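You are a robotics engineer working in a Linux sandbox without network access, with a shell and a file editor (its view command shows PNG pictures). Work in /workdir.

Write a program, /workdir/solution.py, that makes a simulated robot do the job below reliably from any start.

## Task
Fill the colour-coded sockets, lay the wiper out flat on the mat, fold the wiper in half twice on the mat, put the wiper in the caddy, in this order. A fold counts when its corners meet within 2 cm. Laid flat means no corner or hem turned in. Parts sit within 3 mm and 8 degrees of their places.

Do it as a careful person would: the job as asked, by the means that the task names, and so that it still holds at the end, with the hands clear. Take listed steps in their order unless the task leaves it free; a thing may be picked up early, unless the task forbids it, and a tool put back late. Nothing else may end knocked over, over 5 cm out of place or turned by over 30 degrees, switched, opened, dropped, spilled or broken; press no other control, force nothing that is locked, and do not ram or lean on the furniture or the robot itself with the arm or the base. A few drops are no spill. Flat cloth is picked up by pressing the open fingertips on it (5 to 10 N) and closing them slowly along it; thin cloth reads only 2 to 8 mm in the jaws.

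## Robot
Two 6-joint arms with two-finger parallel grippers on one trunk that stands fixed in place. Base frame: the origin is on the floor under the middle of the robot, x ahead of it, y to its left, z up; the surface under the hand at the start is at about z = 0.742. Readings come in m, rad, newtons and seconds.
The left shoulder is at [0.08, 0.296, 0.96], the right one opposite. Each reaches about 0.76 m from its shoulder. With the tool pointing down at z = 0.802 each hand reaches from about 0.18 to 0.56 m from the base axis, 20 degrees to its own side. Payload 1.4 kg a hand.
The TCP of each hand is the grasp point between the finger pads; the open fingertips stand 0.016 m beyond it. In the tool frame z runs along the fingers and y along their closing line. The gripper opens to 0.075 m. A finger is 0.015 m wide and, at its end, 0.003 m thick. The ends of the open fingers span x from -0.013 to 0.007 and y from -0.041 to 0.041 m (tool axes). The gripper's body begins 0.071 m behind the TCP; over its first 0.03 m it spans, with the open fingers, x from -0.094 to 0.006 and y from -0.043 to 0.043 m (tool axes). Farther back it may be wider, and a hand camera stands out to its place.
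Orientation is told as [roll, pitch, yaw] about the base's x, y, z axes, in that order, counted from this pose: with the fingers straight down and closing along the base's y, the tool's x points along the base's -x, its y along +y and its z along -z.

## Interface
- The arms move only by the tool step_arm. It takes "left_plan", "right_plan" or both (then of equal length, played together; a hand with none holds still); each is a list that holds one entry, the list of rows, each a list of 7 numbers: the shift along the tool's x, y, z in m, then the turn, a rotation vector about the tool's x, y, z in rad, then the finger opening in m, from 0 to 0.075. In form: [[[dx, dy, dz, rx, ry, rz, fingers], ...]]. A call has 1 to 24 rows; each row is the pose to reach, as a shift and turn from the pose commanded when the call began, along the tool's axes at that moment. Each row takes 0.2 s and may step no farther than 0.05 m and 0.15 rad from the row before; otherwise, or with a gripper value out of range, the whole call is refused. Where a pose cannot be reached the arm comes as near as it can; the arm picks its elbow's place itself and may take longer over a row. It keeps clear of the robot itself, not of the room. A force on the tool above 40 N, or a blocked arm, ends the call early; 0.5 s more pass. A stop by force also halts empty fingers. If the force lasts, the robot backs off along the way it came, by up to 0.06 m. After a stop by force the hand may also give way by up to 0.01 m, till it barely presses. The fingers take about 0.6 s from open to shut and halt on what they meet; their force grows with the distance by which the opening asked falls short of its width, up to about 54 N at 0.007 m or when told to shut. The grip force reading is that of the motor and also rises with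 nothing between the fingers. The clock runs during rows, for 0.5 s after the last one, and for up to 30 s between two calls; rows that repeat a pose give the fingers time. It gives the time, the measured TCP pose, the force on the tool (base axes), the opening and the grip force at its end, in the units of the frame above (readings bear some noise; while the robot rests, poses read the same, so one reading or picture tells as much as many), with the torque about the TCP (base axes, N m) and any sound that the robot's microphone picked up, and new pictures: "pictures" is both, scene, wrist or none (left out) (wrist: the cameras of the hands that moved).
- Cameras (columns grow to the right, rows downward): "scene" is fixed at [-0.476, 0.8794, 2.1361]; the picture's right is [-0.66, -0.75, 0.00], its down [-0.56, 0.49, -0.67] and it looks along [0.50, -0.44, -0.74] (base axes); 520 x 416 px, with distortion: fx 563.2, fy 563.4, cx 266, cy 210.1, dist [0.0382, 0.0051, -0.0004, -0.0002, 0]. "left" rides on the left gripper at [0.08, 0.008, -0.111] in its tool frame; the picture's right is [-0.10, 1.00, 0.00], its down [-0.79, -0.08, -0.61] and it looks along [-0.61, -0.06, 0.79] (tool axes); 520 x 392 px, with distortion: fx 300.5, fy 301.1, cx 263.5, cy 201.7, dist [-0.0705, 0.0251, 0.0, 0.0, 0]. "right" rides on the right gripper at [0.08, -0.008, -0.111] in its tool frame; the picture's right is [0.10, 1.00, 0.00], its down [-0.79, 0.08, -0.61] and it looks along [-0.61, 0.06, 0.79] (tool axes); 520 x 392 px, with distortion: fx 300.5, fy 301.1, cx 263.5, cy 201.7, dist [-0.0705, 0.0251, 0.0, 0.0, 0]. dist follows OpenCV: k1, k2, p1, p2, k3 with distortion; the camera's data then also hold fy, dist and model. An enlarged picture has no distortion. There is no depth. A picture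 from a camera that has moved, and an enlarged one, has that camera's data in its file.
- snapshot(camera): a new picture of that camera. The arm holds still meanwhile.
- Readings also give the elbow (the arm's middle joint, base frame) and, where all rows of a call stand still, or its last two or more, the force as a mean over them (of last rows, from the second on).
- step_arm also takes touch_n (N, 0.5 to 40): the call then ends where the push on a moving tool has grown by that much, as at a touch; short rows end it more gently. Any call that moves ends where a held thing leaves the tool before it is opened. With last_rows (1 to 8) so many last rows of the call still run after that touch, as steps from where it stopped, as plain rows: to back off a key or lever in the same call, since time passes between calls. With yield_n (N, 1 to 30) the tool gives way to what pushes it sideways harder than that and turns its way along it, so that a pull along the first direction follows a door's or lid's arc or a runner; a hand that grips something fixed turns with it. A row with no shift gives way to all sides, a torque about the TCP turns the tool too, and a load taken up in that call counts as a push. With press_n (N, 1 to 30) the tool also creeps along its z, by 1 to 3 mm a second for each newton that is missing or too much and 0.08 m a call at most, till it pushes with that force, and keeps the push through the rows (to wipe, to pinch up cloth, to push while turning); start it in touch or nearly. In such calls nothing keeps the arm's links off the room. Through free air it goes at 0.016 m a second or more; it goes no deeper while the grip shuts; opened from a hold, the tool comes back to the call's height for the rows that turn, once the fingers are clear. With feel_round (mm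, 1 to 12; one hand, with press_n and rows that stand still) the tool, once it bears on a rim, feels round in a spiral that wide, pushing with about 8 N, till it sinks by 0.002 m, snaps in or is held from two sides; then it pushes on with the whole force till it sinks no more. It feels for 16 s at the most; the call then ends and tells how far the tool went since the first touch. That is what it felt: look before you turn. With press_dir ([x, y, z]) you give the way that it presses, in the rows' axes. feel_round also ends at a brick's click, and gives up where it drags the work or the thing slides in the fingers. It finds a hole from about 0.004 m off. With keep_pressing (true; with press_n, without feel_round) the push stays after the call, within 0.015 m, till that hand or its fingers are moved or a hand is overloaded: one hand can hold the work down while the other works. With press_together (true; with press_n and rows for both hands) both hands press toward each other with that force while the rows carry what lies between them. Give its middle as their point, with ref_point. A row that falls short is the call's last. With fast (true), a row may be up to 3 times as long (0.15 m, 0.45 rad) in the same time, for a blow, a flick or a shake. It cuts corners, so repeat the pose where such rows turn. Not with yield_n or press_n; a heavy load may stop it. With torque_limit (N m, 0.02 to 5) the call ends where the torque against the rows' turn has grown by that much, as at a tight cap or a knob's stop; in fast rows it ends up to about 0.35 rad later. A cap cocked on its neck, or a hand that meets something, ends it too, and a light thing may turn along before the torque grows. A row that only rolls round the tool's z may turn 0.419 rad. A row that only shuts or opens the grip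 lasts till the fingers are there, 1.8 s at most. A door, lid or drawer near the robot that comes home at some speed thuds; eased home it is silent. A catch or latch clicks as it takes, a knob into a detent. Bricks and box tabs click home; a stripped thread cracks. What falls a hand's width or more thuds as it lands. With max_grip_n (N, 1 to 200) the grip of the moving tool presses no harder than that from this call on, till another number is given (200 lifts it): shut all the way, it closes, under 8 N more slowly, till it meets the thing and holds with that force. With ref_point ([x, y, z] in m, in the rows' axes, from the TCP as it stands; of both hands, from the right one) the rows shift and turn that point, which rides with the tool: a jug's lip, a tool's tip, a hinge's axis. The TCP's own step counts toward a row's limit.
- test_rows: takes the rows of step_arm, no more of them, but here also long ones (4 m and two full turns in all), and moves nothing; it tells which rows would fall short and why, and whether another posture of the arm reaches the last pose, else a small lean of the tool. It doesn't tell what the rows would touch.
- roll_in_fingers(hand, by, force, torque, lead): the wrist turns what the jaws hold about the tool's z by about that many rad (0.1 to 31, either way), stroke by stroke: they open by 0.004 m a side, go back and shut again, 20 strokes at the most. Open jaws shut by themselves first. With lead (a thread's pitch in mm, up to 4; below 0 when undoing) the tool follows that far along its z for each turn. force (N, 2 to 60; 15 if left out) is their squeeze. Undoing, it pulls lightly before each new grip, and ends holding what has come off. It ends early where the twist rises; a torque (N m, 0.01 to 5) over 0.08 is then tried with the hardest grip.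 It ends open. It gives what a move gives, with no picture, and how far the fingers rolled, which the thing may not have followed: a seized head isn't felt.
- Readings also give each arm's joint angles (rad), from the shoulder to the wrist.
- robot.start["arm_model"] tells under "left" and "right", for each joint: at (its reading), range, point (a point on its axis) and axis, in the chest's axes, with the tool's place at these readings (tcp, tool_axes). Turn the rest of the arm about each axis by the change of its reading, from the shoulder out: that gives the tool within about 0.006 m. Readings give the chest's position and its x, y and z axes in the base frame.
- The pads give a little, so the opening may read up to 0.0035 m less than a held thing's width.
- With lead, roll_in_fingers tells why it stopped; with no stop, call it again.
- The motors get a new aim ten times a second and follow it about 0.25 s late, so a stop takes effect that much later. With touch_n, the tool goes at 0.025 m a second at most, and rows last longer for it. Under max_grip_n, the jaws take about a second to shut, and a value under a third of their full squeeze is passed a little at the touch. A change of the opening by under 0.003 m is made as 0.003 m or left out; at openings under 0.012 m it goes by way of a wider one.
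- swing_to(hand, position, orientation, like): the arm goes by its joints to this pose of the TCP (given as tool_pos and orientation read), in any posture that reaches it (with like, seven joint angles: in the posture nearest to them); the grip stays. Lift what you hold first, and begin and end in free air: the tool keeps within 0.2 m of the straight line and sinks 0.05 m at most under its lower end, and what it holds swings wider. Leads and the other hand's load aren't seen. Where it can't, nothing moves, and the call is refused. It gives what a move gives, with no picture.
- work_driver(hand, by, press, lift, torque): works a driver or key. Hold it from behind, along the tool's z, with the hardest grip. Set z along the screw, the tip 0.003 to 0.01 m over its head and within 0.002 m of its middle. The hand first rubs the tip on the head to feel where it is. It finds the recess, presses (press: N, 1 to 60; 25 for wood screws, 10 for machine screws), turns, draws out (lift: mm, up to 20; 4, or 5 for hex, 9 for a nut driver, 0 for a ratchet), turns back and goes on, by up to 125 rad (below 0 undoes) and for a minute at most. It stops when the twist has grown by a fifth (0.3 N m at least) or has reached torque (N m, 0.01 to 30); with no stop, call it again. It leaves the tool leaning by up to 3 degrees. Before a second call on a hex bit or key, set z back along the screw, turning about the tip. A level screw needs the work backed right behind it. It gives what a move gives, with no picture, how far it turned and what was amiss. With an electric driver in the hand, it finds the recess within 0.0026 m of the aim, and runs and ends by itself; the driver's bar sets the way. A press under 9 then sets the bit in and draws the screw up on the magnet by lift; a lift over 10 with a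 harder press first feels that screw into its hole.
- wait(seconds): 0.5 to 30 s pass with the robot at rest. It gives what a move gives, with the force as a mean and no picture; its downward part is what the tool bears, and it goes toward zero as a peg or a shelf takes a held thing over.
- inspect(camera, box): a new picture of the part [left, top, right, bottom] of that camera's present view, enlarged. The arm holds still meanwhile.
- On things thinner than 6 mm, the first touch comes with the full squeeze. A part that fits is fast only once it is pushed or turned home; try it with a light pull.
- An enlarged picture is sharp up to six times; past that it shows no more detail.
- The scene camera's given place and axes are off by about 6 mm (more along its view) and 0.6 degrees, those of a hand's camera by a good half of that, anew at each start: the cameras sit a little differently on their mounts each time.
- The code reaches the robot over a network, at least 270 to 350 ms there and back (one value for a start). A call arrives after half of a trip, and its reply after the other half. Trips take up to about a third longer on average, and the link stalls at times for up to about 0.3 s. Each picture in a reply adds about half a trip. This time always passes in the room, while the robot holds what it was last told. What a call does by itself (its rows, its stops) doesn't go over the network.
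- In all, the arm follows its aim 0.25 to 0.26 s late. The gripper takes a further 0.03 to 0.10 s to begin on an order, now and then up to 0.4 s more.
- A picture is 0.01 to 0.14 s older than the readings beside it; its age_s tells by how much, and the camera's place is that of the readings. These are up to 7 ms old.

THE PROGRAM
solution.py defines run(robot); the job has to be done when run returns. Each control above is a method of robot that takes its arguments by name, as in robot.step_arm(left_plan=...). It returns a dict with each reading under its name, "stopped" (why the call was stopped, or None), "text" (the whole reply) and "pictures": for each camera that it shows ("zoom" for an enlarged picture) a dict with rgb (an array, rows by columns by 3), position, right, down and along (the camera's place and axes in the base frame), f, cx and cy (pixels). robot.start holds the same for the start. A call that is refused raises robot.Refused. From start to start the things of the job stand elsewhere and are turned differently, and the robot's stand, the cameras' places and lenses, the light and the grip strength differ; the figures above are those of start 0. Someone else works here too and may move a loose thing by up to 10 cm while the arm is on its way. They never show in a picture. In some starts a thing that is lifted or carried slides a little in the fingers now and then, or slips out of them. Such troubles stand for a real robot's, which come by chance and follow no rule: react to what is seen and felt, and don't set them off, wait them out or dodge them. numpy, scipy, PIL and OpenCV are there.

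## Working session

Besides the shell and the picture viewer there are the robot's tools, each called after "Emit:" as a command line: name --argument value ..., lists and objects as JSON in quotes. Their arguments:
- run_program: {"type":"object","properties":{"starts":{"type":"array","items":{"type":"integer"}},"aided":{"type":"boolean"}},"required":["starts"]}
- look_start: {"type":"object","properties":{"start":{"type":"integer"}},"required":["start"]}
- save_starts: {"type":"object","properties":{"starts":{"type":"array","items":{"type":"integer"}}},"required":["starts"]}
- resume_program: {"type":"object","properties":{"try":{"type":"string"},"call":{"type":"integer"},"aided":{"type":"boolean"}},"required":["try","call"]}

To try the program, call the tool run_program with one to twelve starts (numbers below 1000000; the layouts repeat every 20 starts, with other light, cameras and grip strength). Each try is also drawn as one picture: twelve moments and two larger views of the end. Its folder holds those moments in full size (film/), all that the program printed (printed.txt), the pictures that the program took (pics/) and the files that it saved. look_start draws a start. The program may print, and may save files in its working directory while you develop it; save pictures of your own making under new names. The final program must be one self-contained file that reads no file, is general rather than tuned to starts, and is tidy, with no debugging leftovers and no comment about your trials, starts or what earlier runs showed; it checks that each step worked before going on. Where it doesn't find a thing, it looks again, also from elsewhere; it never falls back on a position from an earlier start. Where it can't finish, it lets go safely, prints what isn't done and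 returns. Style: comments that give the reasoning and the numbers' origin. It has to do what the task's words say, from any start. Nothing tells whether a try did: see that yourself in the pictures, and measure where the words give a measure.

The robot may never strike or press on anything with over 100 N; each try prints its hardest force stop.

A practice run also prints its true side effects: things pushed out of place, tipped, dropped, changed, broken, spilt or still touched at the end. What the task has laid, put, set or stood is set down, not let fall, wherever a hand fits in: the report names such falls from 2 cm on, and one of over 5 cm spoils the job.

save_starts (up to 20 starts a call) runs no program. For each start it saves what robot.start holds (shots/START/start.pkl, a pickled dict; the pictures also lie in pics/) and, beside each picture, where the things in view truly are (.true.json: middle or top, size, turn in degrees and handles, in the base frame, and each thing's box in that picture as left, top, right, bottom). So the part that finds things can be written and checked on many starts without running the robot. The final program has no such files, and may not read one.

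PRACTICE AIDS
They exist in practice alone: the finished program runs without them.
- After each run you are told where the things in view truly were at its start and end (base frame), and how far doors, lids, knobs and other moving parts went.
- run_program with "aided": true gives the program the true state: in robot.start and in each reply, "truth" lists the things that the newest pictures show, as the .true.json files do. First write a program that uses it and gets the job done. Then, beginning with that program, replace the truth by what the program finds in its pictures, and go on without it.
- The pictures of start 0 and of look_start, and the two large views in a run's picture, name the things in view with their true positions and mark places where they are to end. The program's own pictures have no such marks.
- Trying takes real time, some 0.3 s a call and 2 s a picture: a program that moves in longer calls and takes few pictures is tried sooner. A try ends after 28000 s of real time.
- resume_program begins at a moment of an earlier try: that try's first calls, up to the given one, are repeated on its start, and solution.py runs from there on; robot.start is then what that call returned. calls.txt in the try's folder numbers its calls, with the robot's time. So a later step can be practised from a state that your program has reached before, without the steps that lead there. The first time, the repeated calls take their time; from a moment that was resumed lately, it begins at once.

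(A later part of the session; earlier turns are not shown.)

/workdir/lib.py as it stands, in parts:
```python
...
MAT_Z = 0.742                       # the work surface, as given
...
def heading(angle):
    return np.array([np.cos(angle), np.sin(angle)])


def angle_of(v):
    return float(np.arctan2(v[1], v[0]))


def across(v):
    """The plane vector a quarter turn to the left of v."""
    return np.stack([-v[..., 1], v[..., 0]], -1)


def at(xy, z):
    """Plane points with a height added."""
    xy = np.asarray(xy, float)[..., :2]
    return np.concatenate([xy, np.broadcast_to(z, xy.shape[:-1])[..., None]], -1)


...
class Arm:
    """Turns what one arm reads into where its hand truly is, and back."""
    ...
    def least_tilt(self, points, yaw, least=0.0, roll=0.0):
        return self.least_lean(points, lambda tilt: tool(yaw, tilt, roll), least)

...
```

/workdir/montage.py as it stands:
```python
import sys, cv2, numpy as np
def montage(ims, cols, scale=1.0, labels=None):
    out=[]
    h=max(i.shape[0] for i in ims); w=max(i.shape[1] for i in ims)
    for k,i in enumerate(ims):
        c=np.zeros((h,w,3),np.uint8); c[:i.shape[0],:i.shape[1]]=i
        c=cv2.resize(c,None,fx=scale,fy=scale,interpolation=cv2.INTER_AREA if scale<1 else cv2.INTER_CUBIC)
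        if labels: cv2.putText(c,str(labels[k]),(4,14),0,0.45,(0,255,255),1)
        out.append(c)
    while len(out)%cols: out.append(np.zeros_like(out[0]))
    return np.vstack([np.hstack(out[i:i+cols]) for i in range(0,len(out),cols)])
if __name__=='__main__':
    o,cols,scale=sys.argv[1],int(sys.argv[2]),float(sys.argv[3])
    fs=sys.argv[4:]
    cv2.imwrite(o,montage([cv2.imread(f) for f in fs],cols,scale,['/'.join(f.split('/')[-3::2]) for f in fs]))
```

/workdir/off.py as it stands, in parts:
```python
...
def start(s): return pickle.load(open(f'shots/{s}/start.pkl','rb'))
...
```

```bash
cd /workdir; cat src/20_arm.py
```

```text
# ---------------------------------------------------------------------------------------------
# The arms: joint model, calibration and motion
# ---------------------------------------------------------------------------------------------

JOINTS = [0, 1, 3, 4, 5, 6]     # of the seven angles read, the third belongs to no joint
DEG = np.pi / 180

# What is unknown of an arm, as (typical value, spread); both come from fitting this model to
# pictures of the mat's grid.  The wrist's zero points are by far the largest part.
ERRORS = np.array(
    [(0, s * DEG) for s in (0.7, 0.7, 0.7, 4, 2, 3)]                    # 0-5   joint zeros
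    + [(0, s) for s in (0.02, 0.015, 0.004)]                            # 6-8   place of the arm's foot
    + [(0, 0.4 * DEG), (-0.9 * DEG, 0.3 * DEG)]                         # 9-10  lean of that foot
    + [(0, s) for s in (0.003, 0.003, 0.005)]                           # 11-13 camera on its mount
    + [(0, 0.3 * DEG)] * 3                                              # 14-16 turn of that camera
    + [(0.33 * DEG, 0.15 * DEG)] * 2                                    # 17-18 wrist sag per N m
    + [(0.16 * DEG, 0.06 * DEG)])                                       # 19    half the gears' play
STIFFNESS = np.array([80, 80, 80, 12, 12, 12])   # N m per rad, from pressing on the mat
# The open fingers' corners that the camera sees outermost: the opening and one finger's thickness apart.
APEXES = np.array([[0.0065, -0.039, -0.0012], [0.0065, 0.039, -0.0012]])
# Hulls of a shut finger and of the gripper's body, from the fingertips, as the hand's camera shows them.
FINGER = np.array([(x, y, z) for z, far, thick in ((0.001, -0.004, 0.004), (-0.08, -0.068, 0.028))
                   for x in (0.0075, far) for y in (-0.001, thick)])
PALM = np.array([(x, y, z) for x, z, half in ((0.01, -0.073, 0.068), (-0.06, -0.065, 0.068), (-0.06, -0.125, 0.07),
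                                              (0.01, -0.11, 0.05)) for y in (-half, half)])
DECK = 0.16, 0.865      # the front and the top of the robot's own deck, as the hands' cameras show them


def hand_room(p, R, opening, points):
    """How far a hand at this pose, with its camera, stays from the nearest of the points."""
    x, y, z = ((np.reshape(points, (-1, 3)) - p) @ R).T
    y, up = np.abs(y), np.maximum(-z, 0)

    def outside(*gaps):
        return np.linalg.norm([np.maximum(np.maximum(low, high), 0) for low, high in gaps], axis=0)

    # A finger is a wedge: going up, it gains 0.7 mm in breadth and 0.32 mm in thickness per mm.
    finger = outside((-0.013 - 0.7 * up - x, x - 0.008), (opening / 2 - y, y - opening / 2 - 0.003 - 0.32 * up),
                     (z, up - 0.09))
    body = outside((-0.094 - x, x - 0.01), (y - 0.07, 0), (0.072 - up, 0))
    camera = outside((-x, x - 0.11), (y - 0.035, 0), (0.105 - up, 0))
    return np.min([finger, body, camera], initial=1.0)


class Arm:
    """Turns what one arm reads into where its hand truly is, and back."""

    def __init__(self, start, name):
        self.name = name
        self.side = 1 if name == "left" else -1
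        model = start["arm_model"][name]
        origin, axes = np.array(start["chest position"]), np.array(start["chest axes"]).T
        self.home = np.array(model["at"])[JOINTS]
        self.limits = np.array(model["range"])[JOINTS]
        self.pivots = origin + np.array(model["point"])[JOINTS] @ axes.T
        self.axes = unit(np.array(model["axis"])[JOINTS] @ axes.T)
        self.home_R = orthonormal(axes @ np.array(model["tool_axes"]).T)
        self.home_p = origin + axes @ model["tcp"] + self.home_R @ TIP
        self.foot = self.pivots[0, :2]

        self.errors = ERRORS[:, 0].copy()
        self.sightings = []         # (joint angles, their last directions, camera as read, camera as seen)
        self.apex_rays = None       # directions of the open fingertips in the camera's frame
        self.q = self.home
        self.way = np.zeros(6)
        self.read(start)
        self.command = self.read_p, self.read_R
        self.anchored = False       # whether the command is known exactly
        self.gap = OPEN
        camera = Camera(start["pictures"][name])
        self.lens = camera
        self.mount_p = self.read_R.T @ (camera.p - self.read_p)
        self.mount_R = self.read_R.T @ camera.R

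    def read(self, reply):
        def value(key):
            return np.array(reply[f"{self.name}_{key}"], float)

        q = value("joint angles")[JOINTS]
        self.way = np.clip(self.way + (q - self.q) / 0.003, -1, 1)     # the play is crossed in about 0.006 rad
        self.q = q
        self.read_R = Rotation.from_euler("xyz", value("orientation")).as_matrix() @ DOWN
        self.read_p = value("tool_pos") + self.read_R @ TIP
        self.force = value("ft_force")
        self.width = float(value("finger_gap"))

    def chain(self, q):
        """Fingertip pose, joint axes and joint points at the angles q (which may be stacked)."""
        R, t = np.eye(3), np.zeros(3)
        axes, pivots = [], []
        for j in range(6):
            axes.append(np.broadcast_to(R @ self.axes[j], q.shape[:-1] + (3,)))
            pivots.append(np.broadcast_to(R @ self.pivots[j] + t, q.shape[:-1] + (3,)))
            R = R @ turn((q[..., j, None] - self.home[j]) * self.axes[j])
            t = pivots[-1] - R @ self.pivots[j]
        return R @ self.home_p + t, R @ self.home_R, np.stack(axes, -2), np.stack(pivots, -2)

    def correct(self, p, R, q, way=0.0, errors=None):
        """The true fingertip pose for a pose read at the angles q."""
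        e = self.errors if errors is None else errors
        p0, R0, axes, pivots = self.chain(q)
        # The hand's weight (about 0.7 kg, 0.1 m behind the tips, and two 0.4 kg motors) bends the
        # wrist and, where it outweighs friction, settles which side of its play a joint rests on.
        arm = 0.7 * ((p0 + R0 @ [-0.04, 0, -0.106])[..., None, :] - pivots)
        arm[..., 3, :] += 0.4 * (pivots[..., 4, :] + pivots[..., 5, :] - 2 * pivots[..., 3, :])
        arm[..., 4, :] += 0.4 * (pivots[..., 5, :] - pivots[..., 4, :])
        load = (np.cross(arm, -9.81 * UP) * axes).sum(-1) * [1, 0, 0, 1, 1, 1]
        play = e[19] * np.tanh((load - 0.05 * way) / 0.04) * [1, 0, 0, 1, 1, 1]
        p1, R1, _, _ = self.chain(q + e[:6] + load * [0, 0, 0, e[17], e[18], 0] + play)
        lean = turn([e[9], e[10], 0])
        change = lean @ R1 @ np.swapaxes(R0, -1, -2)
        p1 = self.pivots[0] + (p1 - self.pivots[0]) @ lean.T + e[6:9]
        return p1 + (change @ (p - p0)[..., None])[..., 0], change @ R

    @property
    def pose(self):
        return self.correct(self.read_p, self.read_R, self.q, self.way)

    def mount(self, errors=None):
        """The camera's true place and axes in the fingertips' frame."""
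        e = self.errors if errors is None else errors
        return self.mount_p + e[11:14], turn(e[14:17]) @ self.mount_R

    def camera_at(self, p, R, camera=None):
        """This hand's camera with the fingertips truly at the given pose."""
        mount_p, mount_R = self.mount()
        return (camera or self.lens).placed(p + R @ mount_p, R @ mount_R)

    def pose_of(self, camera):
        """The fingertip pose that goes with a true pose of this hand's camera."""
        mount_p, mount_R = self.mount()
        R = camera.R @ mount_R.T
        return camera.p - R @ mount_p, R

    def true_camera(self, picture):
        camera = Camera(picture)
        R = camera.R @ self.mount_R.T
        p = camera.p - R @ self.mount_p
        true = self.camera_at(*self.correct(p, R, self.q, self.way), camera)
        true.reading = self.q, self.way, p, R
        true.clear = self.unhidden(camera, self.width)
        if true.p[0] < DECK[0] + 0.02:      # from here the deck may be in the way
            size = camera.rgb.shape[1::-1]
            pixels = plane_grid(np.divide(size, 2), np.divide(size, 2), 4).transpose(1, 0, 2)
            past_deck = (true.on_plane(pixels, DECK[1])[..., 0] > DECK[0] + 0.003).astype(np.uint8)
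            true.clear &= cv2.resize(past_deck, size) > 0
        return true

    def unhidden(self, camera, opening):
        """The pixels of this hand's camera that its own gripper leaves free."""
        view = self.camera_at(np.zeros(3), np.eye(3), camera)
        hidden = np.zeros(camera.rgb.shape[:2], np.uint8)
        for corners in (FINGER + [0, opening / 2, 0], (FINGER + [0, opening / 2, 0]) * [1, -1, 1], PALM):
            cv2.fillConvexPoly(hidden, cv2.convexHull(np.round(view.pixel(corners)).astype(np.int32)), 1)
        return hidden == 0

    def learn(self, seen):
        """Refits the errors with one more picture whose true pose is known."""
        self.sightings.append((*seen.reading, seen.p, seen.R))
        self.refit()

    def refit(self):
        q, way, p, R, seen_p, seen_R = map(np.array, zip(*self.sightings))

        def misfit(scaled, trust):
            e = ERRORS[:, 0] + scaled * ERRORS[:, 1]
            true_p, true_R = self.correct(p, R, q, way, e)
            mount_p, mount_R = self.mount(e)
            # A grid picture gives the camera's pose to about 0.5 mm and 0.1 degrees.
            each = np.hstack([(true_p + true_R @ mount_p - seen_p) / 0.0005,
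                              rotvec(true_R @ mount_R @ np.swapaxes(seen_R, 1, 2)) / (0.1 * DEG)])
            rest = [scaled]
            if self.apex_rays is not None:
                rays = self.apex_rays @ mount_R.T
                rays = rays / rays[:, 2:]
                apex = mount_p + rays.mean(0) * np.ptp(APEXES[:, 1]) / np.ptp(rays[:, 1])
                rest.append((apex - APEXES.mean(0)) / [0.0005, 0.0004, 0.0008])
            return np.concatenate([(each * trust[:, None]).ravel(), *rest])

        scaled, trust = (self.errors - ERRORS[:, 0]) / ERRORS[:, 1], np.ones(len(q))
        for _ in range(3):      # pictures that disagree with the others count for less each round
            scaled = least_squares(misfit, scaled, args=(trust,), max_nfev=4).x
            each = misfit(scaled, np.ones(len(q)))[:6 * len(q)].reshape(-1, 6)
            trust = 1 / np.sqrt(1 + (each ** 2).mean(1) / 4)
        self.errors = ERRORS[:, 0] + scaled * ERRORS[:, 1]

    def solve(self, p, R, q=None):
        """Joint angles, as read, that truly put the fingertips at the pose; None if out of reach."""
        q = self.q if q is None else q
        for _ in range(25):
            p0, R0, axes, pivots = self.chain(q)
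            p1, R1 = self.correct(p0, R0, q)
            miss = np.r_[p - p1, 0.2 * rotvec(R @ R1.T)]        # 0.2 m: about the hand's length
            if np.linalg.norm(miss) < 1e-4:
                return q
            jacobian = np.vstack([np.cross(axes, p0 - pivots).T, 0.2 * axes.T])
            step = np.linalg.solve(jacobian.T @ jacobian + 1e-5 * np.eye(6), jacobian.T @ miss)
            moved = np.clip(q + step * min(1, 0.5 / np.abs(step).max()), *self.limits.T)
            moved[2] = max(moved[2], 0.3)       # the elbow is straight at about 0.24 rad; stay above it
            if np.abs(moved - q).max() < 1e-5:
                break
            q = moved
        return None

    def strain(self, q, force):
        """By how much the soft joints must be commanded past q to press straight down with a force."""
        p, _, axes, pivots = self.chain(q)
        return -force * np.cross(axes, p - pivots)[:, 2] / STIFFNESS

    def ease(self, p, R):
        """How far (rad) the pose keeps every joint from its end and the elbow from straight."""
        q = self.solve(p, R, self.home)
        if q is None:
            return -1.0
        return min((q - self.limits[:, 0]).min(), (self.limits[:, 1] - q).min(), (q[2] - 0.45) / 2)

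    def least_lean(self, points, axes, least=0.0):
        """The smallest lean for which the hand, turned to axes(lean), reaches all the points; else 0.7."""
        for lean in np.arange(least, 0.66, 0.075):
            if all(self.ease(p, axes(lean)) > 0.03 for p in points):
                return lean
        return 0.7

    def least_tilt(self, points, yaw, least=0.0, roll=0.0):
        return self.least_lean(points, lambda tilt: tool(yaw, tilt, roll), least)

    def outward(self, point):
        """The direction in which the arm points when it reaches for a point."""
        return angle_of(np.asarray(point)[:2] - self.foot)


class Rig:
    """Both arms and the robot's calls, in true coordinates."""

    def __init__(self, robot):
        self.robot = robot
        self.left, self.right = self.arms = Arm(robot.start, "left"), Arm(robot.start, "right")
        self.scene = Camera(robot.start["pictures"]["scene"])
        self.mat = None             # the mat's middle, once it is found

    def step(self, rows, **options):
        """One call of step_arm; `rows` maps each arm that moves to its rows."""
        plans = {f"{arm.name}_plan": [[[float(v) for v in row] for row in plan]] for arm, plan in rows.items()}
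        reply = self.robot.step_arm(**plans, pictures="none", **options)
        for arm in self.arms:
            arm.read(reply)
        for arm, plan in rows.items():
            arm.gap = float(plan[-1][6])
        return reply

    def follow(self, paths, **options):
        """Runs each arm through its list of (place, axes, opening), all lists equally long.

        A fourth entry, if there is one, is a force (N) with which the tips are to press down there.
        Returns why the robot stopped early, or None.
        """
        aims = {}
        for arm, path in paths.items():
            q, aims[arm] = arm.q, []
            for p, R, gap, *press in path:
                q = arm.solve(p, R, q)
                if q is None:
                    raise Unfinished(f"the {arm.name} hand can't reach {np.round(p, 3)}")
                p, R = arm.chain(q + arm.strain(q, sum(press)))[:2]
                aims[arm].append((p - R @ TIP, R, gap))
        rows = {arm: [(arm.command[0] - arm.command[1] @ TIP, arm.command[1], arm.gap)] for arm in aims}
        for i in range(len(path)):      # rows longer than the robot takes (0.05 m, 0.15 rad) are split
            pairs = {arm: (rows[arm][-1], aims[arm][i]) for arm in aims}
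            count = int(max(max(dist(a[0], b[0]) / 0.048, np.linalg.norm(rotvec(a[1].T @ b[1])) / 0.145)
                            for a, b in pairs.values())) + 1
            for arm, (a, b) in pairs.items():
                rows[arm] += [(*between(a, b, (k + 1) / count), b[2]) for k in range(count)]
        for first in range(0, len(rows[arm]) - 1, 24):
            plans = {}
            for arm, plan in rows.items():
                p0, R0, _ = plan[first]
                plans[arm] = [[*(R0.T @ (p - p0)), *rotvec(R0.T @ R), gap] for p, R, gap in plan[first + 1:first + 25]]
            reply = self.step(plans, **options)
            stopped = reply["stopped"] or ("a row fell short" if "short" in reply["text"] else None)
            for arm, plan in rows.items():
                p, R, _ = plan[:first + 25][-1]
                arm.command = p + R @ TIP, R
            if stopped:
                # After a stop the robot takes the places reached as its command, for both arms.
                for arm in self.arms if reply["stopped"] else rows:
                    arm.command, arm.anchored = (arm.read_p, arm.read_R), False
                return stopped
        return None

    def line(self, goals, pace=0.04, hold=0):
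        """Straight paths from the commanded poses to the goals, in rows of at most `pace` m."""
        starts, count = {}, 1
        for arm, (p, R, _) in goals.items():
            q = arm.solve(*arm.correct(*arm.command, arm.q))
            starts[arm] = p0, R0 = arm.correct(*arm.command, arm.q if q is None else q)
            count = max(count, dist(p, p0) / pace, np.linalg.norm(rotvec(R0.T @ R)) / min(0.12, 6 * pace))
        shares = np.r_[np.linspace(0, 1, int(np.ceil(count)) + 1)[1:], np.ones(hold)]
        paths = {}
        for arm, (p, R, gap) in goals.items():
            paths[arm] = [(*between(starts[arm], (p, R), s), arm.gap if gap is None else gap) for s in shares]
        return paths

    def move(self, goals, pace=0.04, hold=0, **options):
        """Moves arms straight to their (place, axes, opening); an opening of None stays."""
        return self.follow(self.line(goals, pace, hold), **options)

    def fly(self, goals, pace=0.04, hold=0, **options):
        """A move that ends in free air, and must not be stopped."""
        stopped = self.move(goals, pace, hold, **options)
        if stopped:
            raise Unfinished(f"a move was cut short: {stopped}")
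        for arm, (p, _, _) in goals.items():
            if not arm.anchored and p[2] > MAT_Z + 0.07:
                self.anchor(arm)

    def anchor(self, arm):
        """Rows count from the last command, which a stop leaves uncertain; a swing names it outright."""
        p, R = arm.command
        try:
            reply = self.robot.swing_to(hand=arm.name, position=(p - R @ TIP).tolist(), like=np.insert(arm.q, 2, 0).tolist(),
                                        orientation=Rotation.from_matrix(R @ DOWN).as_euler("xyz").tolist())
        except self.robot.Refused:
            return
        arm.read(reply)
        arm.anchored = True

    def allows(self, arm, poses):
        """Whether the robot would take a hand through these poses; it keeps it clear of its own body."""
        (p0, R0), q, rows = arm.command, arm.q, []
        for p, R in poses:
            q = arm.solve(p, R, q)
            if q is None:
                return False
            p, R = arm.chain(q)[:2]
            rows.append([float(v) for v in (*(R0.T @ (p - R @ TIP - p0 + R0 @ TIP)), *rotvec(R0.T @ R), arm.gap)])
        return "short" not in self.robot.test_rows(**{f"{arm.name}_plan": [rows]})["text"]

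    def grip(self, openings, rows=3, **options):
        """Sets the fingers without moving the arms."""
        return self.step({arm: [[0] * 6 + [gap]] * rows for arm, gap in openings.items()}, **options)

    def look(self, arm, box=None):
        """A picture from a hand, enlarged to `box` if given, with the camera's true pose."""
        if box is None:
            return arm.true_camera(self.robot.snapshot(camera=arm.name)["pictures"][arm.name])
        return arm.true_camera(self.robot.inspect(camera=arm.name, box=[int(v) for v in box])["pictures"]["zoom"])
```

```bash
cd /workdir; cat src/10_geometry.py src/15_vision.py; cat t13.py t17.py t18.py; cat mk.sh
```

```text
import copy

import cv2
import numpy as np
from scipy import ndimage
from scipy.optimize import least_squares
from scipy.spatial.transform import Rotation

# ---------------------------------------------------------------------------------------------
# Geometry and cameras
# ---------------------------------------------------------------------------------------------

MAT_Z = 0.742                       # the work surface, as given
TABLE_Z = MAT_Z - 0.002             # the mat is 2 mm thick
OPEN = 0.075                        # the widest opening of the fingers
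TIP = np.array([0.0, 0.0, 0.016])   # the fingertips in the tool frame; all poses below are theirs
DOWN = np.diag([-1.0, 1.0, -1.0])   # the tool's axes at roll = pitch = yaw = 0
UP = np.array([0.0, 0.0, 1.0])


class Unfinished(Exception):
    """A step can't be done; the text says why."""


def turn(rotvec):
    return Rotation.from_rotvec(rotvec).as_matrix()


def rotvec(matrix):
    return Rotation.from_matrix(matrix).as_rotvec()


def unit(v):
    v = np.asarray(v, float)
    return v / np.linalg.norm(v, axis=-1, keepdims=True)


def dist(a, b):
    return np.linalg.norm(np.asarray(a, float) - b, axis=-1)


def wrap(value, period=2 * np.pi):
    return (value + period / 2) % period - period / 2


def heading(angle):
    return np.array([np.cos(angle), np.sin(angle)])


def angle_of(v):
    return float(np.arctan2(v[1], v[0]))


def across(v):
    """The plane vector a quarter turn to the left of v."""
    return np.stack([-v[..., 1], v[..., 0]], -1)


def at(xy, z):
    """Plane points with a height added."""
    xy = np.asarray(xy, float)[..., :2]
    return np.concatenate([xy, np.broadcast_to(z, xy.shape[:-1])[..., None]], -1)


def orthonormal(matrix):
    u, _, vt = np.linalg.svd(matrix)
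    return u @ vt


def tool(yaw, tilt=0.0, roll=0.0):
    """Tool axes for a hand that faces `yaw`, its fingers leaning that way by `tilt`."""
    return Rotation.from_euler("ZYX", [yaw, -tilt, roll]).as_matrix() @ DOWN


def between(a, b, share):
    """The pose (place, axes) that share of the way from pose a to pose b."""
    return a[0] + share * (b[0] - a[0]), a[1] @ turn(share * rotvec(a[1].T @ b[1]))


class Camera:
    """A picture together with the pose and lens that took it."""

    def __init__(self, picture):
        self.rgb = picture["rgb"]
        self.p = np.array(picture["position"], float)
        self.R = orthonormal(np.stack([picture["right"], picture["down"], picture["along"]], 1))
        self.f = picture["f"]
        self.K = np.array([[self.f, 0, picture["cx"]], [0, picture.get("fy", self.f), picture["cy"]], [0, 0, 1.0]])
        self.lens = np.array(picture.get("dist", np.zeros(5)), float)
        self.clear = np.ones(self.rgb.shape[:2], bool)      # the pixels that the robot doesn't hide

    def placed(self, p, R):
        other = copy.copy(self)
        other.p, other.R = p, R
        return other

    def nudged(self, step):
        """Shifted by step[:3] and turned by step[3:] about its own place, in base axes."""
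        return self.placed(self.p + step[:3], turn(step[3:6]) @ self.R)

    def pixel(self, points):
        q = (np.asarray(points, float) - self.p) @ self.R
        depth = np.maximum(q[..., 2], 1e-4)
        x, y = q[..., 0] / depth, q[..., 1] / depth
        r2 = np.minimum(x * x + y * y, 3.0)     # the lens polynomial means nothing far outside
        k1, k2, p1, p2, k3 = self.lens
        gain = 1 + r2 * (k1 + r2 * (k2 + r2 * k3))
        xd = x * gain + 2 * p1 * x * y + p2 * (r2 + 2 * x * x)
        yd = y * gain + p1 * (r2 + 2 * y * y) + 2 * p2 * x * y
        return np.stack([self.K[0, 0] * xd + self.K[0, 2], self.K[1, 1] * yd + self.K[1, 2]], -1)

    def ray(self, pixels):
        pixels = np.asarray(pixels, float)
        flat = cv2.undistortPoints(pixels.reshape(-1, 1, 2), self.K, self.lens).reshape(pixels.shape)
        return at(flat, 1.0) @ self.R.T

    def on_plane(self, pixels, z):
        d = self.ray(pixels)
        return (self.p + d * ((z - self.p[2]) / np.minimum(d[..., 2], -1e-3))[..., None])[..., :2]

    def inside(self, pixels, margin=2):
        height, width = self.rgb.shape[:2]
        return ((pixels >= margin) & (pixels <= [width - 1 - margin, height - 1 - margin])).all(-1)

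    def sample(self, image, points):
        """Values of an image of this camera where the points appear (0 outside it)."""
        return sample(image, self.pixel(points))


def sample(image, pixels):
    pixels = np.clip(pixels, -10, 1e4)
    rows = [pixels[..., 1], pixels[..., 0]]
    image = np.asarray(image, np.float32)
    if image.ndim == 2:
        return ndimage.map_coordinates(image, rows, order=1)
    return np.stack([ndimage.map_coordinates(image[..., c], rows, order=1) for c in range(image.shape[2])], -1)


def smooth(image, sigma):
    return cv2.GaussianBlur(np.asarray(image, np.float32), (0, 0), sigma)


def disc(radius):
    return cv2.getStructuringElement(cv2.MORPH_ELLIPSE, (2 * radius + 1, 2 * radius + 1))


def opened(mask, radius):
    return cv2.morphologyEx(mask.astype(np.uint8), cv2.MORPH_OPEN, disc(radius)) > 0


def grown(mask, radius):
    return cv2.dilate(mask.astype(np.uint8), disc(radius)) > 0


def plane_grid(centre, half, step):
    """Plane points round a centre; the first index runs along x, the second along y."""
    axes = [c + np.arange(-h, h + step / 2, step) for c, h in zip(centre, np.broadcast_to(half, 2))]
    return np.stack(np.meshgrid(*axes, indexing="ij"), -1)


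# ---------------------------------------------------------------------------------------------
# Colours and edges
# ---------------------------------------------------------------------------------------------

def tints(rgb):
    """log(red / green) and log(green / blue): light and shade change them little."""
    red, green, blue = np.moveaxis(np.log(np.asarray(rgb, np.float32) + 8), -1, 0)
    return red - green, green - blue


def colour_masks(rgb):
    """Where a picture shows each of the five colours of the code.

    Their tints are about: red (1, 0.3), green (-0.5, 0.6), blue (-0.3, -0.4), yellow (0.3, 1),
    brown (0.25, 0.45).  Brown lies so near the table's (0.13, 0.22) that it is judged against it.
    """
    a, b = tints(smooth(rgb, 0.7))
    table = (a > 0.03) & (a < 0.2) & (b > 0.1) & (b < 0.32) & (rgb[..., 0] > 90)
    table_a, table_b = (np.median(a[table]), np.median(b[table])) if table.mean() > 0.03 else (0.13, 0.22)
    warmer = 0.5 * (a - table_a) + 0.87 * (b - table_b)
    yellow = (b > 0.48) & (a > 0.05) & (b - a > 0.3)
    return {"red": (a > 0.5) & (a > b), "green": (a < -0.08) & (b > 0.25), "blue": b < -0.17, "yellow": yellow,
            "brown": (warmer > 0.12) & (b <= 0.6) & (a > 0.35 * b) & (a < 1.1 * b)}


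def edge_profile(camera, pixels, normals, reach):
    """How sharply the colour changes along each normal, at half-pixel steps within `reach`."""
    if not hasattr(camera, "shades"):
        rgb = smooth(camera.rgb, 0.8)
        camera.shades = np.stack([0.7 * np.log(rgb.mean(-1) + 8), *tints(rgb)], -1)
    steps = np.arange(-reach - 1, reach + 1.01, 0.5)
    spots = pixels[:, None] + steps[:, None] * normals[:, None]
    shades = sample(camera.shades, spots)
    seen = sample(camera.clear, spots) > 0.99
    change = np.linalg.norm(shades[:, 4:] - shades[:, :-4], axis=-1)
    return steps[2:-2], change * (seen[:, 4:] & seen[:, :-4])


def fit_edges(camera, model, guess, spread, reaches):
    """Fits a wire model to the edges in a picture.

    model(x) gives points on its edges and points a little farther along them.  x stays near `guess`
    by `spread`; edges are sought within each of `reaches` (m) in turn.  Returns x and the share
    of the points in view that lie on an edge.
    """
    guess, spread = np.array(guess, float), np.array(spread, float)
    x, share = guess, 0.0
    for reach in reaches:
        points, onward = model(x)
        pixels = camera.pixel(points)
        normals = unit(across(camera.pixel(onward) - pixels) + 1e-9)
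        scale = camera.f / np.median(dist(points, camera.p))        # pixels per metre
        steps, change = edge_profile(camera, pixels, normals, max(2, round(reach * scale)))
        # Of two edges the nearer is the likelier, however strong the other is.
        peaks = (change[:, 1:-1] >= change[:, :-2]) & (change[:, 1:-1] > change[:, 2:]) & (change[:, 1:-1] > 0.04)
        worth = peaks * np.sqrt(np.minimum(change[:, 1:-1], 0.4)) * (1 - 0.5 * (steps[1:-1] / steps[-1]) ** 2)
        best, each = worth.argmax(1) + 1, np.arange(len(pixels))
        low, top, high = (change[each, best + k] for k in (-1, 0, 1))
        offsets = steps[best] + 0.25 * (high - low) / np.maximum(2 * top - low - high, 1e-6)
        found = worth.any(1)
        if found.sum() < 12:
            return x, 0.0
        targets = (pixels + offsets[:, None] * normals)[found]
        width = max(0.5, 0.2 * reach * scale)

        def gaps(x):
            return ((camera.pixel(model(x)[0][found]) - targets) * normals[found]).sum(1)

        def misfit(z):
            # Neighbouring points err alike, so each counts for a third.  Far ones are other edges.
            u = gaps(guess + z * spread) / width
            return np.r_[u / np.sqrt(3 * (1 + u * u / 2)), z]

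        x = guess + spread * least_squares(misfit, (x - guess) / spread, diff_step=None, max_nfev=6).x
        in_view = (sample(camera.clear, pixels) > 0.99).sum()
        share = (np.abs(gaps(x)) < max(0.8, 0.0004 * scale)).sum() / max(in_view, found.sum())
    return x, share
from off import *
from montage import montage
r=sys.argv[1]; a,b=int(sys.argv[2]),int(sys.argv[3]); C=[c for c in cams(r) if a<=c.d['n']<=b]
if len(sys.argv)>6: C=[c for c in C if c.d['zoom']==bool(int(sys.argv[6]))]
cv2.imwrite('tmp/a.png',montage([np.ascontiguousarray(c.rgb[...,::-1]) for c in C],int(sys.argv[4]),float(sys.argv[5]),[f"{c.d['n']} w{c.d['width']*1000:.1f}" for c in C]))
from off import *
from montage import montage
# top-down view of the last survey of each run
run=sys.argv[1]; ims=[];lab=[]
for s in sys.argv[2].split(','):
    C=[c for c in cams(f'{run}_start{s}') if not c.d['zoom'] and c.d['pose'][0][2]>0.9]
    for c in C[-int(sys.argv[3]):]:
        ims.append(np.ascontiguousarray(c.rgb[...,::-1])); lab.append(f"{s}:{c.d['n']}")
cv2.imwrite('tmp/a.png',montage(ims,int(sys.argv[4]),float(sys.argv[5]),lab))
from off import *
from montage import montage
C=[c for c in cams(sys.argv[1]) if not c.d['zoom']]
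ns=[int(v) for v in sys.argv[2].split(',')]; H=[c for c in C if c.d['n'] in [int(v) for v in sys.argv[3].split(',')]]
S=[c for c in C if ns[0]<=c.d['n']<=ns[1]]
near=np.array(S[-1].d['truth']['wiper']['middle'][:2]); o=Outline(S,near); ims=[]
for c in S+H:
    im=np.ascontiguousarray(c.rgb[...,::-1]); pts=np.concatenate([np.linspace(a,b,40) for a,b in zip(o.corners,np.roll(o.corners,1,0))])
    for u,v in c.pixel(at(pts,HEM_Z)): cv2.circle(im,(int(np.clip(u,-9,999)),int(np.clip(v,-9,999))),1,(0,255,0),-1)
    ims.append(im); print(c.d['n'],o.agrees(c))
cv2.imwrite('tmp/a.png',montage(ims,3,0.9,[str(c.d['n']) for c in S+H]))
#!/bin/bash
# mk.sh exp.py... -> solution.py with the dev harness ; lib.py for offline use
cat src/[1-8]*.py > lib.py
cat lib.py dev.py "$@" > solution.py
python3 -m py_compile solution.py
```

```bash
cd /workdir; python3 t17.py 090 2,3,6,7,10,11,14,18,19 1 3 1 2>&1 | tail -3; for s in 2 3 6 7 10 11 14 18 19; do echo == $s; grep -v '^CP' runs/090_start$s/trace.txt | grep seen | cut -c1-210; done
```

```text
== 2
156 seen t239 [[343,-185,2],[347,-451,0],[685,-446,-1],[676,-168,1]] top8 w33.3,75.0 | size[336 267] flaw4 [5 3 2 2] err[3 5 5 1] uns0 folds0
171 seen t262 [[322,90,2],[307,-185,2],[625,-214,1],[656,62,1]] top15 w33.3,75.0 | size[325 272] flaw21 [7 1 1 5] err[3 5 5 2] uns0 foldsNone
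== 3
166 seen t254 [[255,-472,-3],[373,-706,3],[677,-560,-1],[548,-313,1]] top8 w32.6,75.1 | size[334 268] flaw3 [3 2 3 3] err[3 2 4 2] uns0 folds0
180 seen t279 [[304,-112,2],[416,-366,0],[627,-315,1],[630,-36,1]] top21 w32.6,75.1 | size[290 261] flaw96 [19  3  2 19] err[16  4 51 15] uns1 foldsNone
== 6
180 seen t262 [[291,-333,0],[253,-597,0],[587,-645,-1],[622,-369,-1]] top7 w33.3,74.9 | size[338 270] flaw4 [3 1 2 3] err[2 3 4 1] uns1 folds0
195 seen t283 [[307,-342,0],[225,-607,0],[551,-697,-1],[622,-431,-1]] top4 w33.3,74.9 | size[335 274] flaw5 [5 3 3 2] err[4 1 2 3] uns0 folds0
212 seen t311 [[314,-263,1],[191,-501,0],[492,-654,-1],[615,-405,-1]] top11 w33.3,74.9 | size[335 273] flaw14 [5 2 2 3] err[3 2 2 2] uns0 folds0
227 seen t336 [[295,-57,1],[297,-327,2],[606,-341,-1],[631,-63,1]] top14 w33.3,74.9 | size[322 275] flaw26 [12  2  0  7] err[10  5  8  5] uns0 foldsNone
== 7
150 seen t204 [[281,-273,2],[260,-539,0],[597,-566,-1],[614,-288,1]] top8 w33.1,74.9 | size[335 268] flaw4 [4 2 2 3] err[2 5 5 1] uns0 folds0
165 seen t226 [[318,-17,2],[303,-293,2],[631,-313,1],[653,-35,1]] top10 w33.1,74.9 | size[332 275] flaw5 [6 2 3 6] err[3 3 3 1] uns0 folds0
== 10
163 seen t238 [[257,-445,-22],[359,-689,0],[668,-552,-1],[550,-300,1]] top8 w32.6,75.0 | size[334 267] flaw9 [9 2 2 1] err[7 3 6 2] uns0 folds0
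179 seen t265 [[296,-125,2],[425,-372,0],[629,-301,1],[615,-23,1]] top26 w32.6,75.0 | size[285 268] flaw51 [19  3  4  9] err[16 10 23  6] uns0 foldsNone
== 11
164 seen t250 [[226,-313,0],[214,-580,-2],[551,-595,-1],[558,-317,-1]] top7 w33.4,75.0 | size[337 268] flaw4 [5 1 3 3] err[4 4 4 1] uns0 folds0
179 seen t272 [[324,-297,0],[250,-561,0],[576,-647,-1],[644,-377,-1]] top2 w33.4,75.0 | size[333 273] flaw5 [5 3 4 2] err[3 2 0 1] uns0 folds0
196 seen t306 [[330,-216,1],[212,-456,0],[517,-603,-1],[634,-351,-1]] top10 w33.4,75.0 | size[334 272] flaw19 [3 3 3 4] err[3 2 3 1] uns0 folds0
211 seen t331 [[326,30,1],[312,-246,2],[541,-312,-1],[652,-56,1]] top26 w33.4,75.0 | size[293 268] flaw27 [16  3  2  9] err[12 18 11  5] uns0 foldsNone
== 14
230 seen t338 [[293,-257,0],[351,-517,0],[681,-445,-1],[616,-175,1]] top8 w33.2,75.0 | size[335 268] flaw5 [5 2 3 2] err[4 1 3 3] uns0 folds0
246 seen t363 [[322,90,2],[302,-186,2],[591,-235,1],[655,36,1]] top22 w33.2,75.0 | size[316 265] flaw117 [11  2  1  7] err[ 6  6 25  3] uns0 foldsNone
== 18
170 seen t267 [[381,-196,2],[294,-449,-3],[614,-557,-1],[699,-292,-1]] top8 w33.5,75.0 | size[335 268] flaw4 [5 3 2 4] err[4 3 4 3] uns0 folds0
186 seen t294 [[366,82,2],[338,-193,2],[654,-237,1],[699,38,1]] top15 w33.5,75.0 | size[326 274] flaw8 [7 1 0 3] err[3 4 5 1] uns0 folds0
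201 seen t314 [[360,101,2],[335,-176,2],[648,-217,1],[694,57,1]] top16 w33.5,75.0 | size[328 273] flaw10 [6 2 1 6] err[3 7 5 1] uns0 folds0
216 seen t335 [[360,101,2],[335,-176,2],[648,-217,1],[694,57,1]] top15 w33.5,75.0 | size[327 273] flaw9 [7 1 0 5] err[4 7 6 1] uns0 folds0
229 seen t351 [[360,101,2],[335,-176,2],[648,-217,1],[694,57,1]] top15 w40.3,75.0 | size[328 268] flaw11 [9 1 1 1] err[6 5 6 7] uns0 folds0
242 seen t368 [[360,101,2],[335,-176,2],[648,-217,1],[694,57,1]] top15 w40.3,75.0 | size[327 273] flaw15 [8 2 2 5] err[3 5 7 1] uns0 folds0
255 seen t384 [[360,101,2],[335,-176,2],[648,-217,1],[694,57,1]] top15 w40.3,75.0 | size[331 252] flaw27 [9 1 1 2] err[26  5  6 23] uns0 foldsNone
== 19
153 seen t229 [[277,-282,0],[201,-538,0],[525,-634,-1],[599,-366,-1]] top8 w32.9,75.1 | size[336 267] flaw4 [5 2 3 4] err[3 7 5 2] uns0 folds0
170 seen t258 [[285,-217,1],[171,-460,0],[478,-602,-1],[591,-348,-1]] top10 w32.9,75.1 | size[334 272] flaw4 [4 1 3 4] err[3 5 4 2] uns0 folds0
186 seen t284 [[297,25,1],[295,-249,2],[587,-278,1],[634,-3,1]] top21 w32.9,75.1 | size[318 271] flaw31 [9 2 2 9] err[ 6  9 11  5] uns0 foldsNone
```

View /workdir/tmp/a.png

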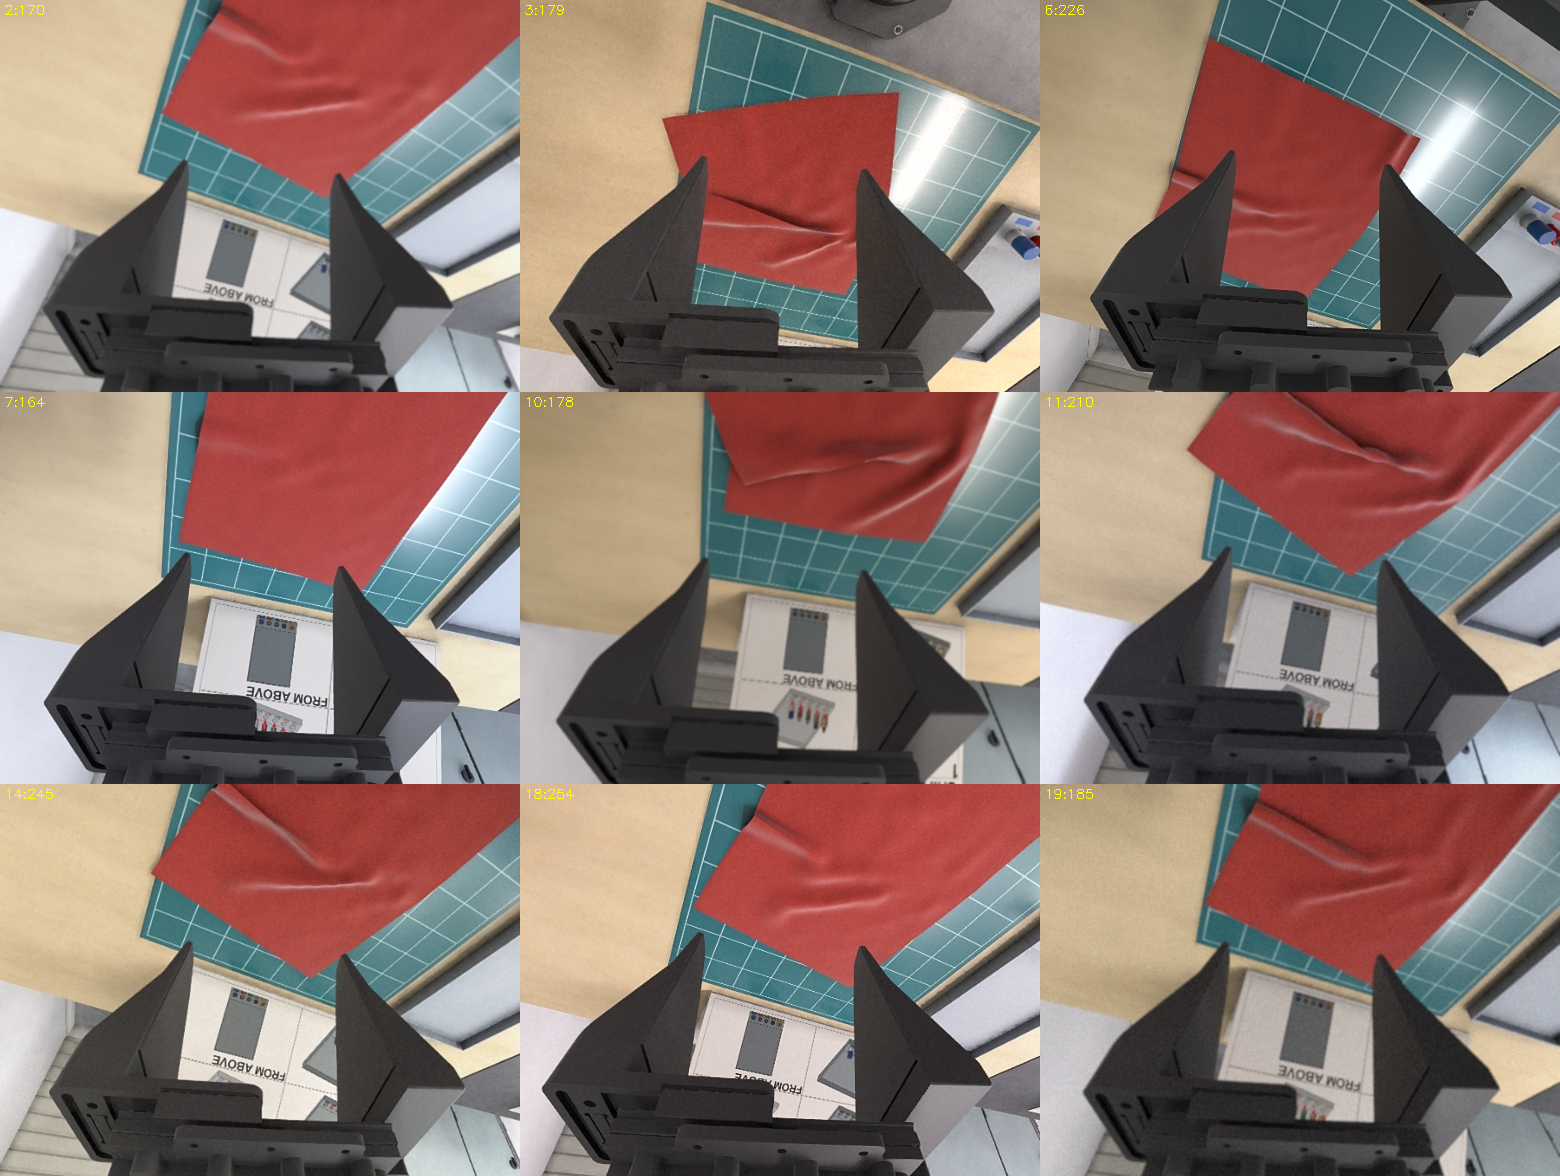

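```bash
cd /workdir; cat off.py; ls shots | tr '\n' ' '; cat > t19.py <<'E'
from off import *
import pickle,json
for s in range(20):
    st=pickle.load(open(f'shots/{s}/start.pkl','rb')); r=Arm(st,'right')
    T={t['name']+('_top' if 'top' in t else ''):t for f in glob.glob(f'shots/{s}/pics/*scene.true.json') for t in (lambda j:j if isinstance(j,list) else j.get('things',j))(json.load(open(f)))}
    W=np.array(T['wiper']['own_corners'])[:,:2]; mat=np.array(T['mat_top']['top'][:2])
    c=W.mean(0); a=angle_of(W[2]+W[3]-W[0]-W[1]); goal=np.array([np.clip(0.48,mat[0]-.04,mat[0]+.04),mat[1]-.03])
    out=[]
    for off in (0,.05,.1):
        out.append([round(float(r.least_tilt([at(p+off*across(heading(b)),z) for z in (MAT_Z,MAT_Z+.06)],b+np.pi/2)),2) for p,b in ((c,a),(goal,0))])
    print(s,c.round(2),round(a,2),goal,out)
E
python3 t19.py; python3 t18.py 090_start7 160,164 167,168
```

```text
import pickle,glob,sys
from lib import *
np.set_printoptions(linewidth=200, suppress=True, precision=4)
def rundir(r): return sorted(glob.glob('runs/*'))[-1] if r=='last' else (r if r.startswith('runs') else glob.glob('runs/'+r+'*')[0])
def cams(r):
    out=[]
    for d in pickle.load(open(rundir(r)+'/cams.pkl','rb')):
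        c=Camera.__new__(Camera); c.__dict__.update(d['cam']); c.d=d; out.append(c)
        a=Arm.__new__(Arm); a.mount=lambda m=d['mount']: m; c.clear=a.unhidden(c,d['width'])
    return out
def save(img,name='tmp/a.png'): cv2.imwrite(name,np.ascontiguousarray(np.clip(img,0,255).astype(np.uint8)[...,::-1]) if img.ndim==3 else np.clip(img,0,255).astype(np.uint8))
def start(s): return pickle.load(open(f'shots/{s}/start.pkl','rb'))
def off(c): return c.d['mat']-np.array(c.d['truth']['mat_top']['top'][:2])
def txy(c,name): return np.array(c.d['truth'][name]['centre'][:2])+off(c)
NAMES=['wax stick','red gauge','green gauge','tip brush','oil dropper']
def crop_fit(c,p,foot,axis,text,size=200,half=45,extra=None):
    u,v=c.pixel(foot+axis*p.height/2); k=size/(2*half)
    M=np.array([[k,0,size/2-k*u],[0,k,size/2-k*v]]); im=cv2.warpAffine(c.rgb,M,(size,size),flags=cv2.INTER_CUBIC)
    if hasattr(c,'colours'):
        m=cv2.warpAffine(c.colours[p.colour].astype(np.uint8)*255,M,(size,size))>127; im[m^ndimage.binary_erosion(m)]=(0,255,255)
    W=p.wire(c,foot,axis)[0]
    if extra is not None: W=np.r_[W,extra]
    for q in c.pixel(W)@M[:,:2].T+M[:,2]: cv2.circle(im,(int(round(q[0])),int(round(q[1]))),0,(255,0,255),-1)
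    cv2.putText(im,text,(2,12),0,0.42,(0,0,0),1); return im
def sheet(ims,cols):
    ims=ims+[ims[0]*0]*(-len(ims)%cols); save(np.vstack([np.hstack(ims[i:i+cols]) for i in range(0,len(ims),cols)]))
import lib,io
class _U(pickle.Unpickler):
    def find_class(s,m,n): return getattr(lib,n) if n in('Rig','Arm','Camera','Part','Caddy','Kitting','Wiper','Folding','Job') and hasattr(lib,n) else super().find_class(m,n)
def states(n=100): return [_U(open(f,'rb')).load() for f in sorted(glob.glob('tmp/states/*.pkl'))[-n:]]
0 1 10 11 12 13 14 15 16 17 18 19 2 3 4 5 6 7 8 9 0 [ 0.45 -0.36] 0.11 [ 0.46 -0.1 ] [[0.0, 0.0], [0.0, 0.0], [0.0, 0.07]]
1 [ 0.49 -0.41] 0.4 [ 0.48 -0.15] [[0.7, 0.0], [0.0, 0.0], [0.0, 0.0]]
2 [ 0.52 -0.32] 0.03 [ 0.48 -0.05] [[0.0, 0.0], [0.0, 0.15], [0.0, 0.38]]
3 [ 0.46 -0.51] 0.47 [ 0.48 -0.15] [[0.7, 0.0], [0.7, 0.0], [0.7, 0.0]]
4 [ 0.54 -0.5 ] 0.32 [ 0.48 -0.15] [[0.7, 0.0], [0.7, 0.0], [0.7, 0.0]]
5 [ 0.52 -0.47] -0.23 [ 0.48 -0.15] [[0.0, 0.0], [0.0, 0.0], [0.0, 0.0]]
6 [ 0.44 -0.49] -0.13 [ 0.46 -0.15] [[0.0, 0.0], [0.0, 0.0], [0.0, 0.0]]
7 [ 0.44 -0.41] -0.06 [ 0.48 -0.15] [[0.0, 0.0], [0.0, 0.0], [0.0, 0.0]]
8 [ 0.51 -0.39] 0.01 [ 0.48 -0.15] [[0.0, 0.0], [0.0, 0.0], [0.0, 0.0]]
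9 [ 0.47 -0.45] 0.26 [ 0.48 -0.15] [[0.7, 0.0], [0.0, 0.0], [0.0, 0.0]]
10 [ 0.45 -0.5 ] 0.44 [ 0.48 -0.15] [[0.7, 0.0], [0.7, 0.0], [0.7, 0.0]]
11 [ 0.39 -0.45] -0.03 [ 0.48 -0.1 ] [[0.0, 0.0], [0.0, 0.0], [0.0, 0.15]]
12 [ 0.51 -0.46] 0.13 [ 0.48 -0.1 ] [[0.0, 0.0], [0.0, 0.0], [0.0, 0.15]]
13 [ 0.44 -0.48] 0.45 [ 0.46 -0.15] [[0.7, 0.0], [0.7, 0.0], [0.7, 0.0]]
14 [ 0.49 -0.35] 0.23 [ 0.48 -0.05] [[0.0, 0.0], [0.0, 0.15], [0.0, 0.38]]
15 [ 0.42 -0.39] 0.34 [ 0.48 -0.1 ] [[0.7, 0.0], [0.0, 0.0], [0.0, 0.15]]
16 [ 0.52 -0.39] 0.24 [ 0.48 -0.1 ] [[0.0, 0.0], [0.0, 0.0], [0.0, 0.15]]
17 [ 0.43 -0.44] 0.44 [ 0.48 -0.1 ] [[0.7, 0.0], [0.7, 0.0], [0.7, 0.15]]
18 [ 0.51 -0.37] -0.31 [ 0.53 -0.05] [[0.0, 0.3], [0.0, 0.45], [0.0, 0.7]]
19 [ 0.4  -0.45] -0.27 [ 0.46 -0.1 ] [[0.0, 0.0], [0.0, 0.0], [0.0, 0.07]]Traceback (most recent call last):
  File "/workdir/t18.py", line 6, in <module>
    near=np.array(S[-1].d['truth']['wiper']['middle'][:2]); o=Outline(S,near); ims=[]
                  ~~~~~~~~~~~~~~~~~~~~~~~~~^^^^^^^^^^
KeyError: 'middle'
```

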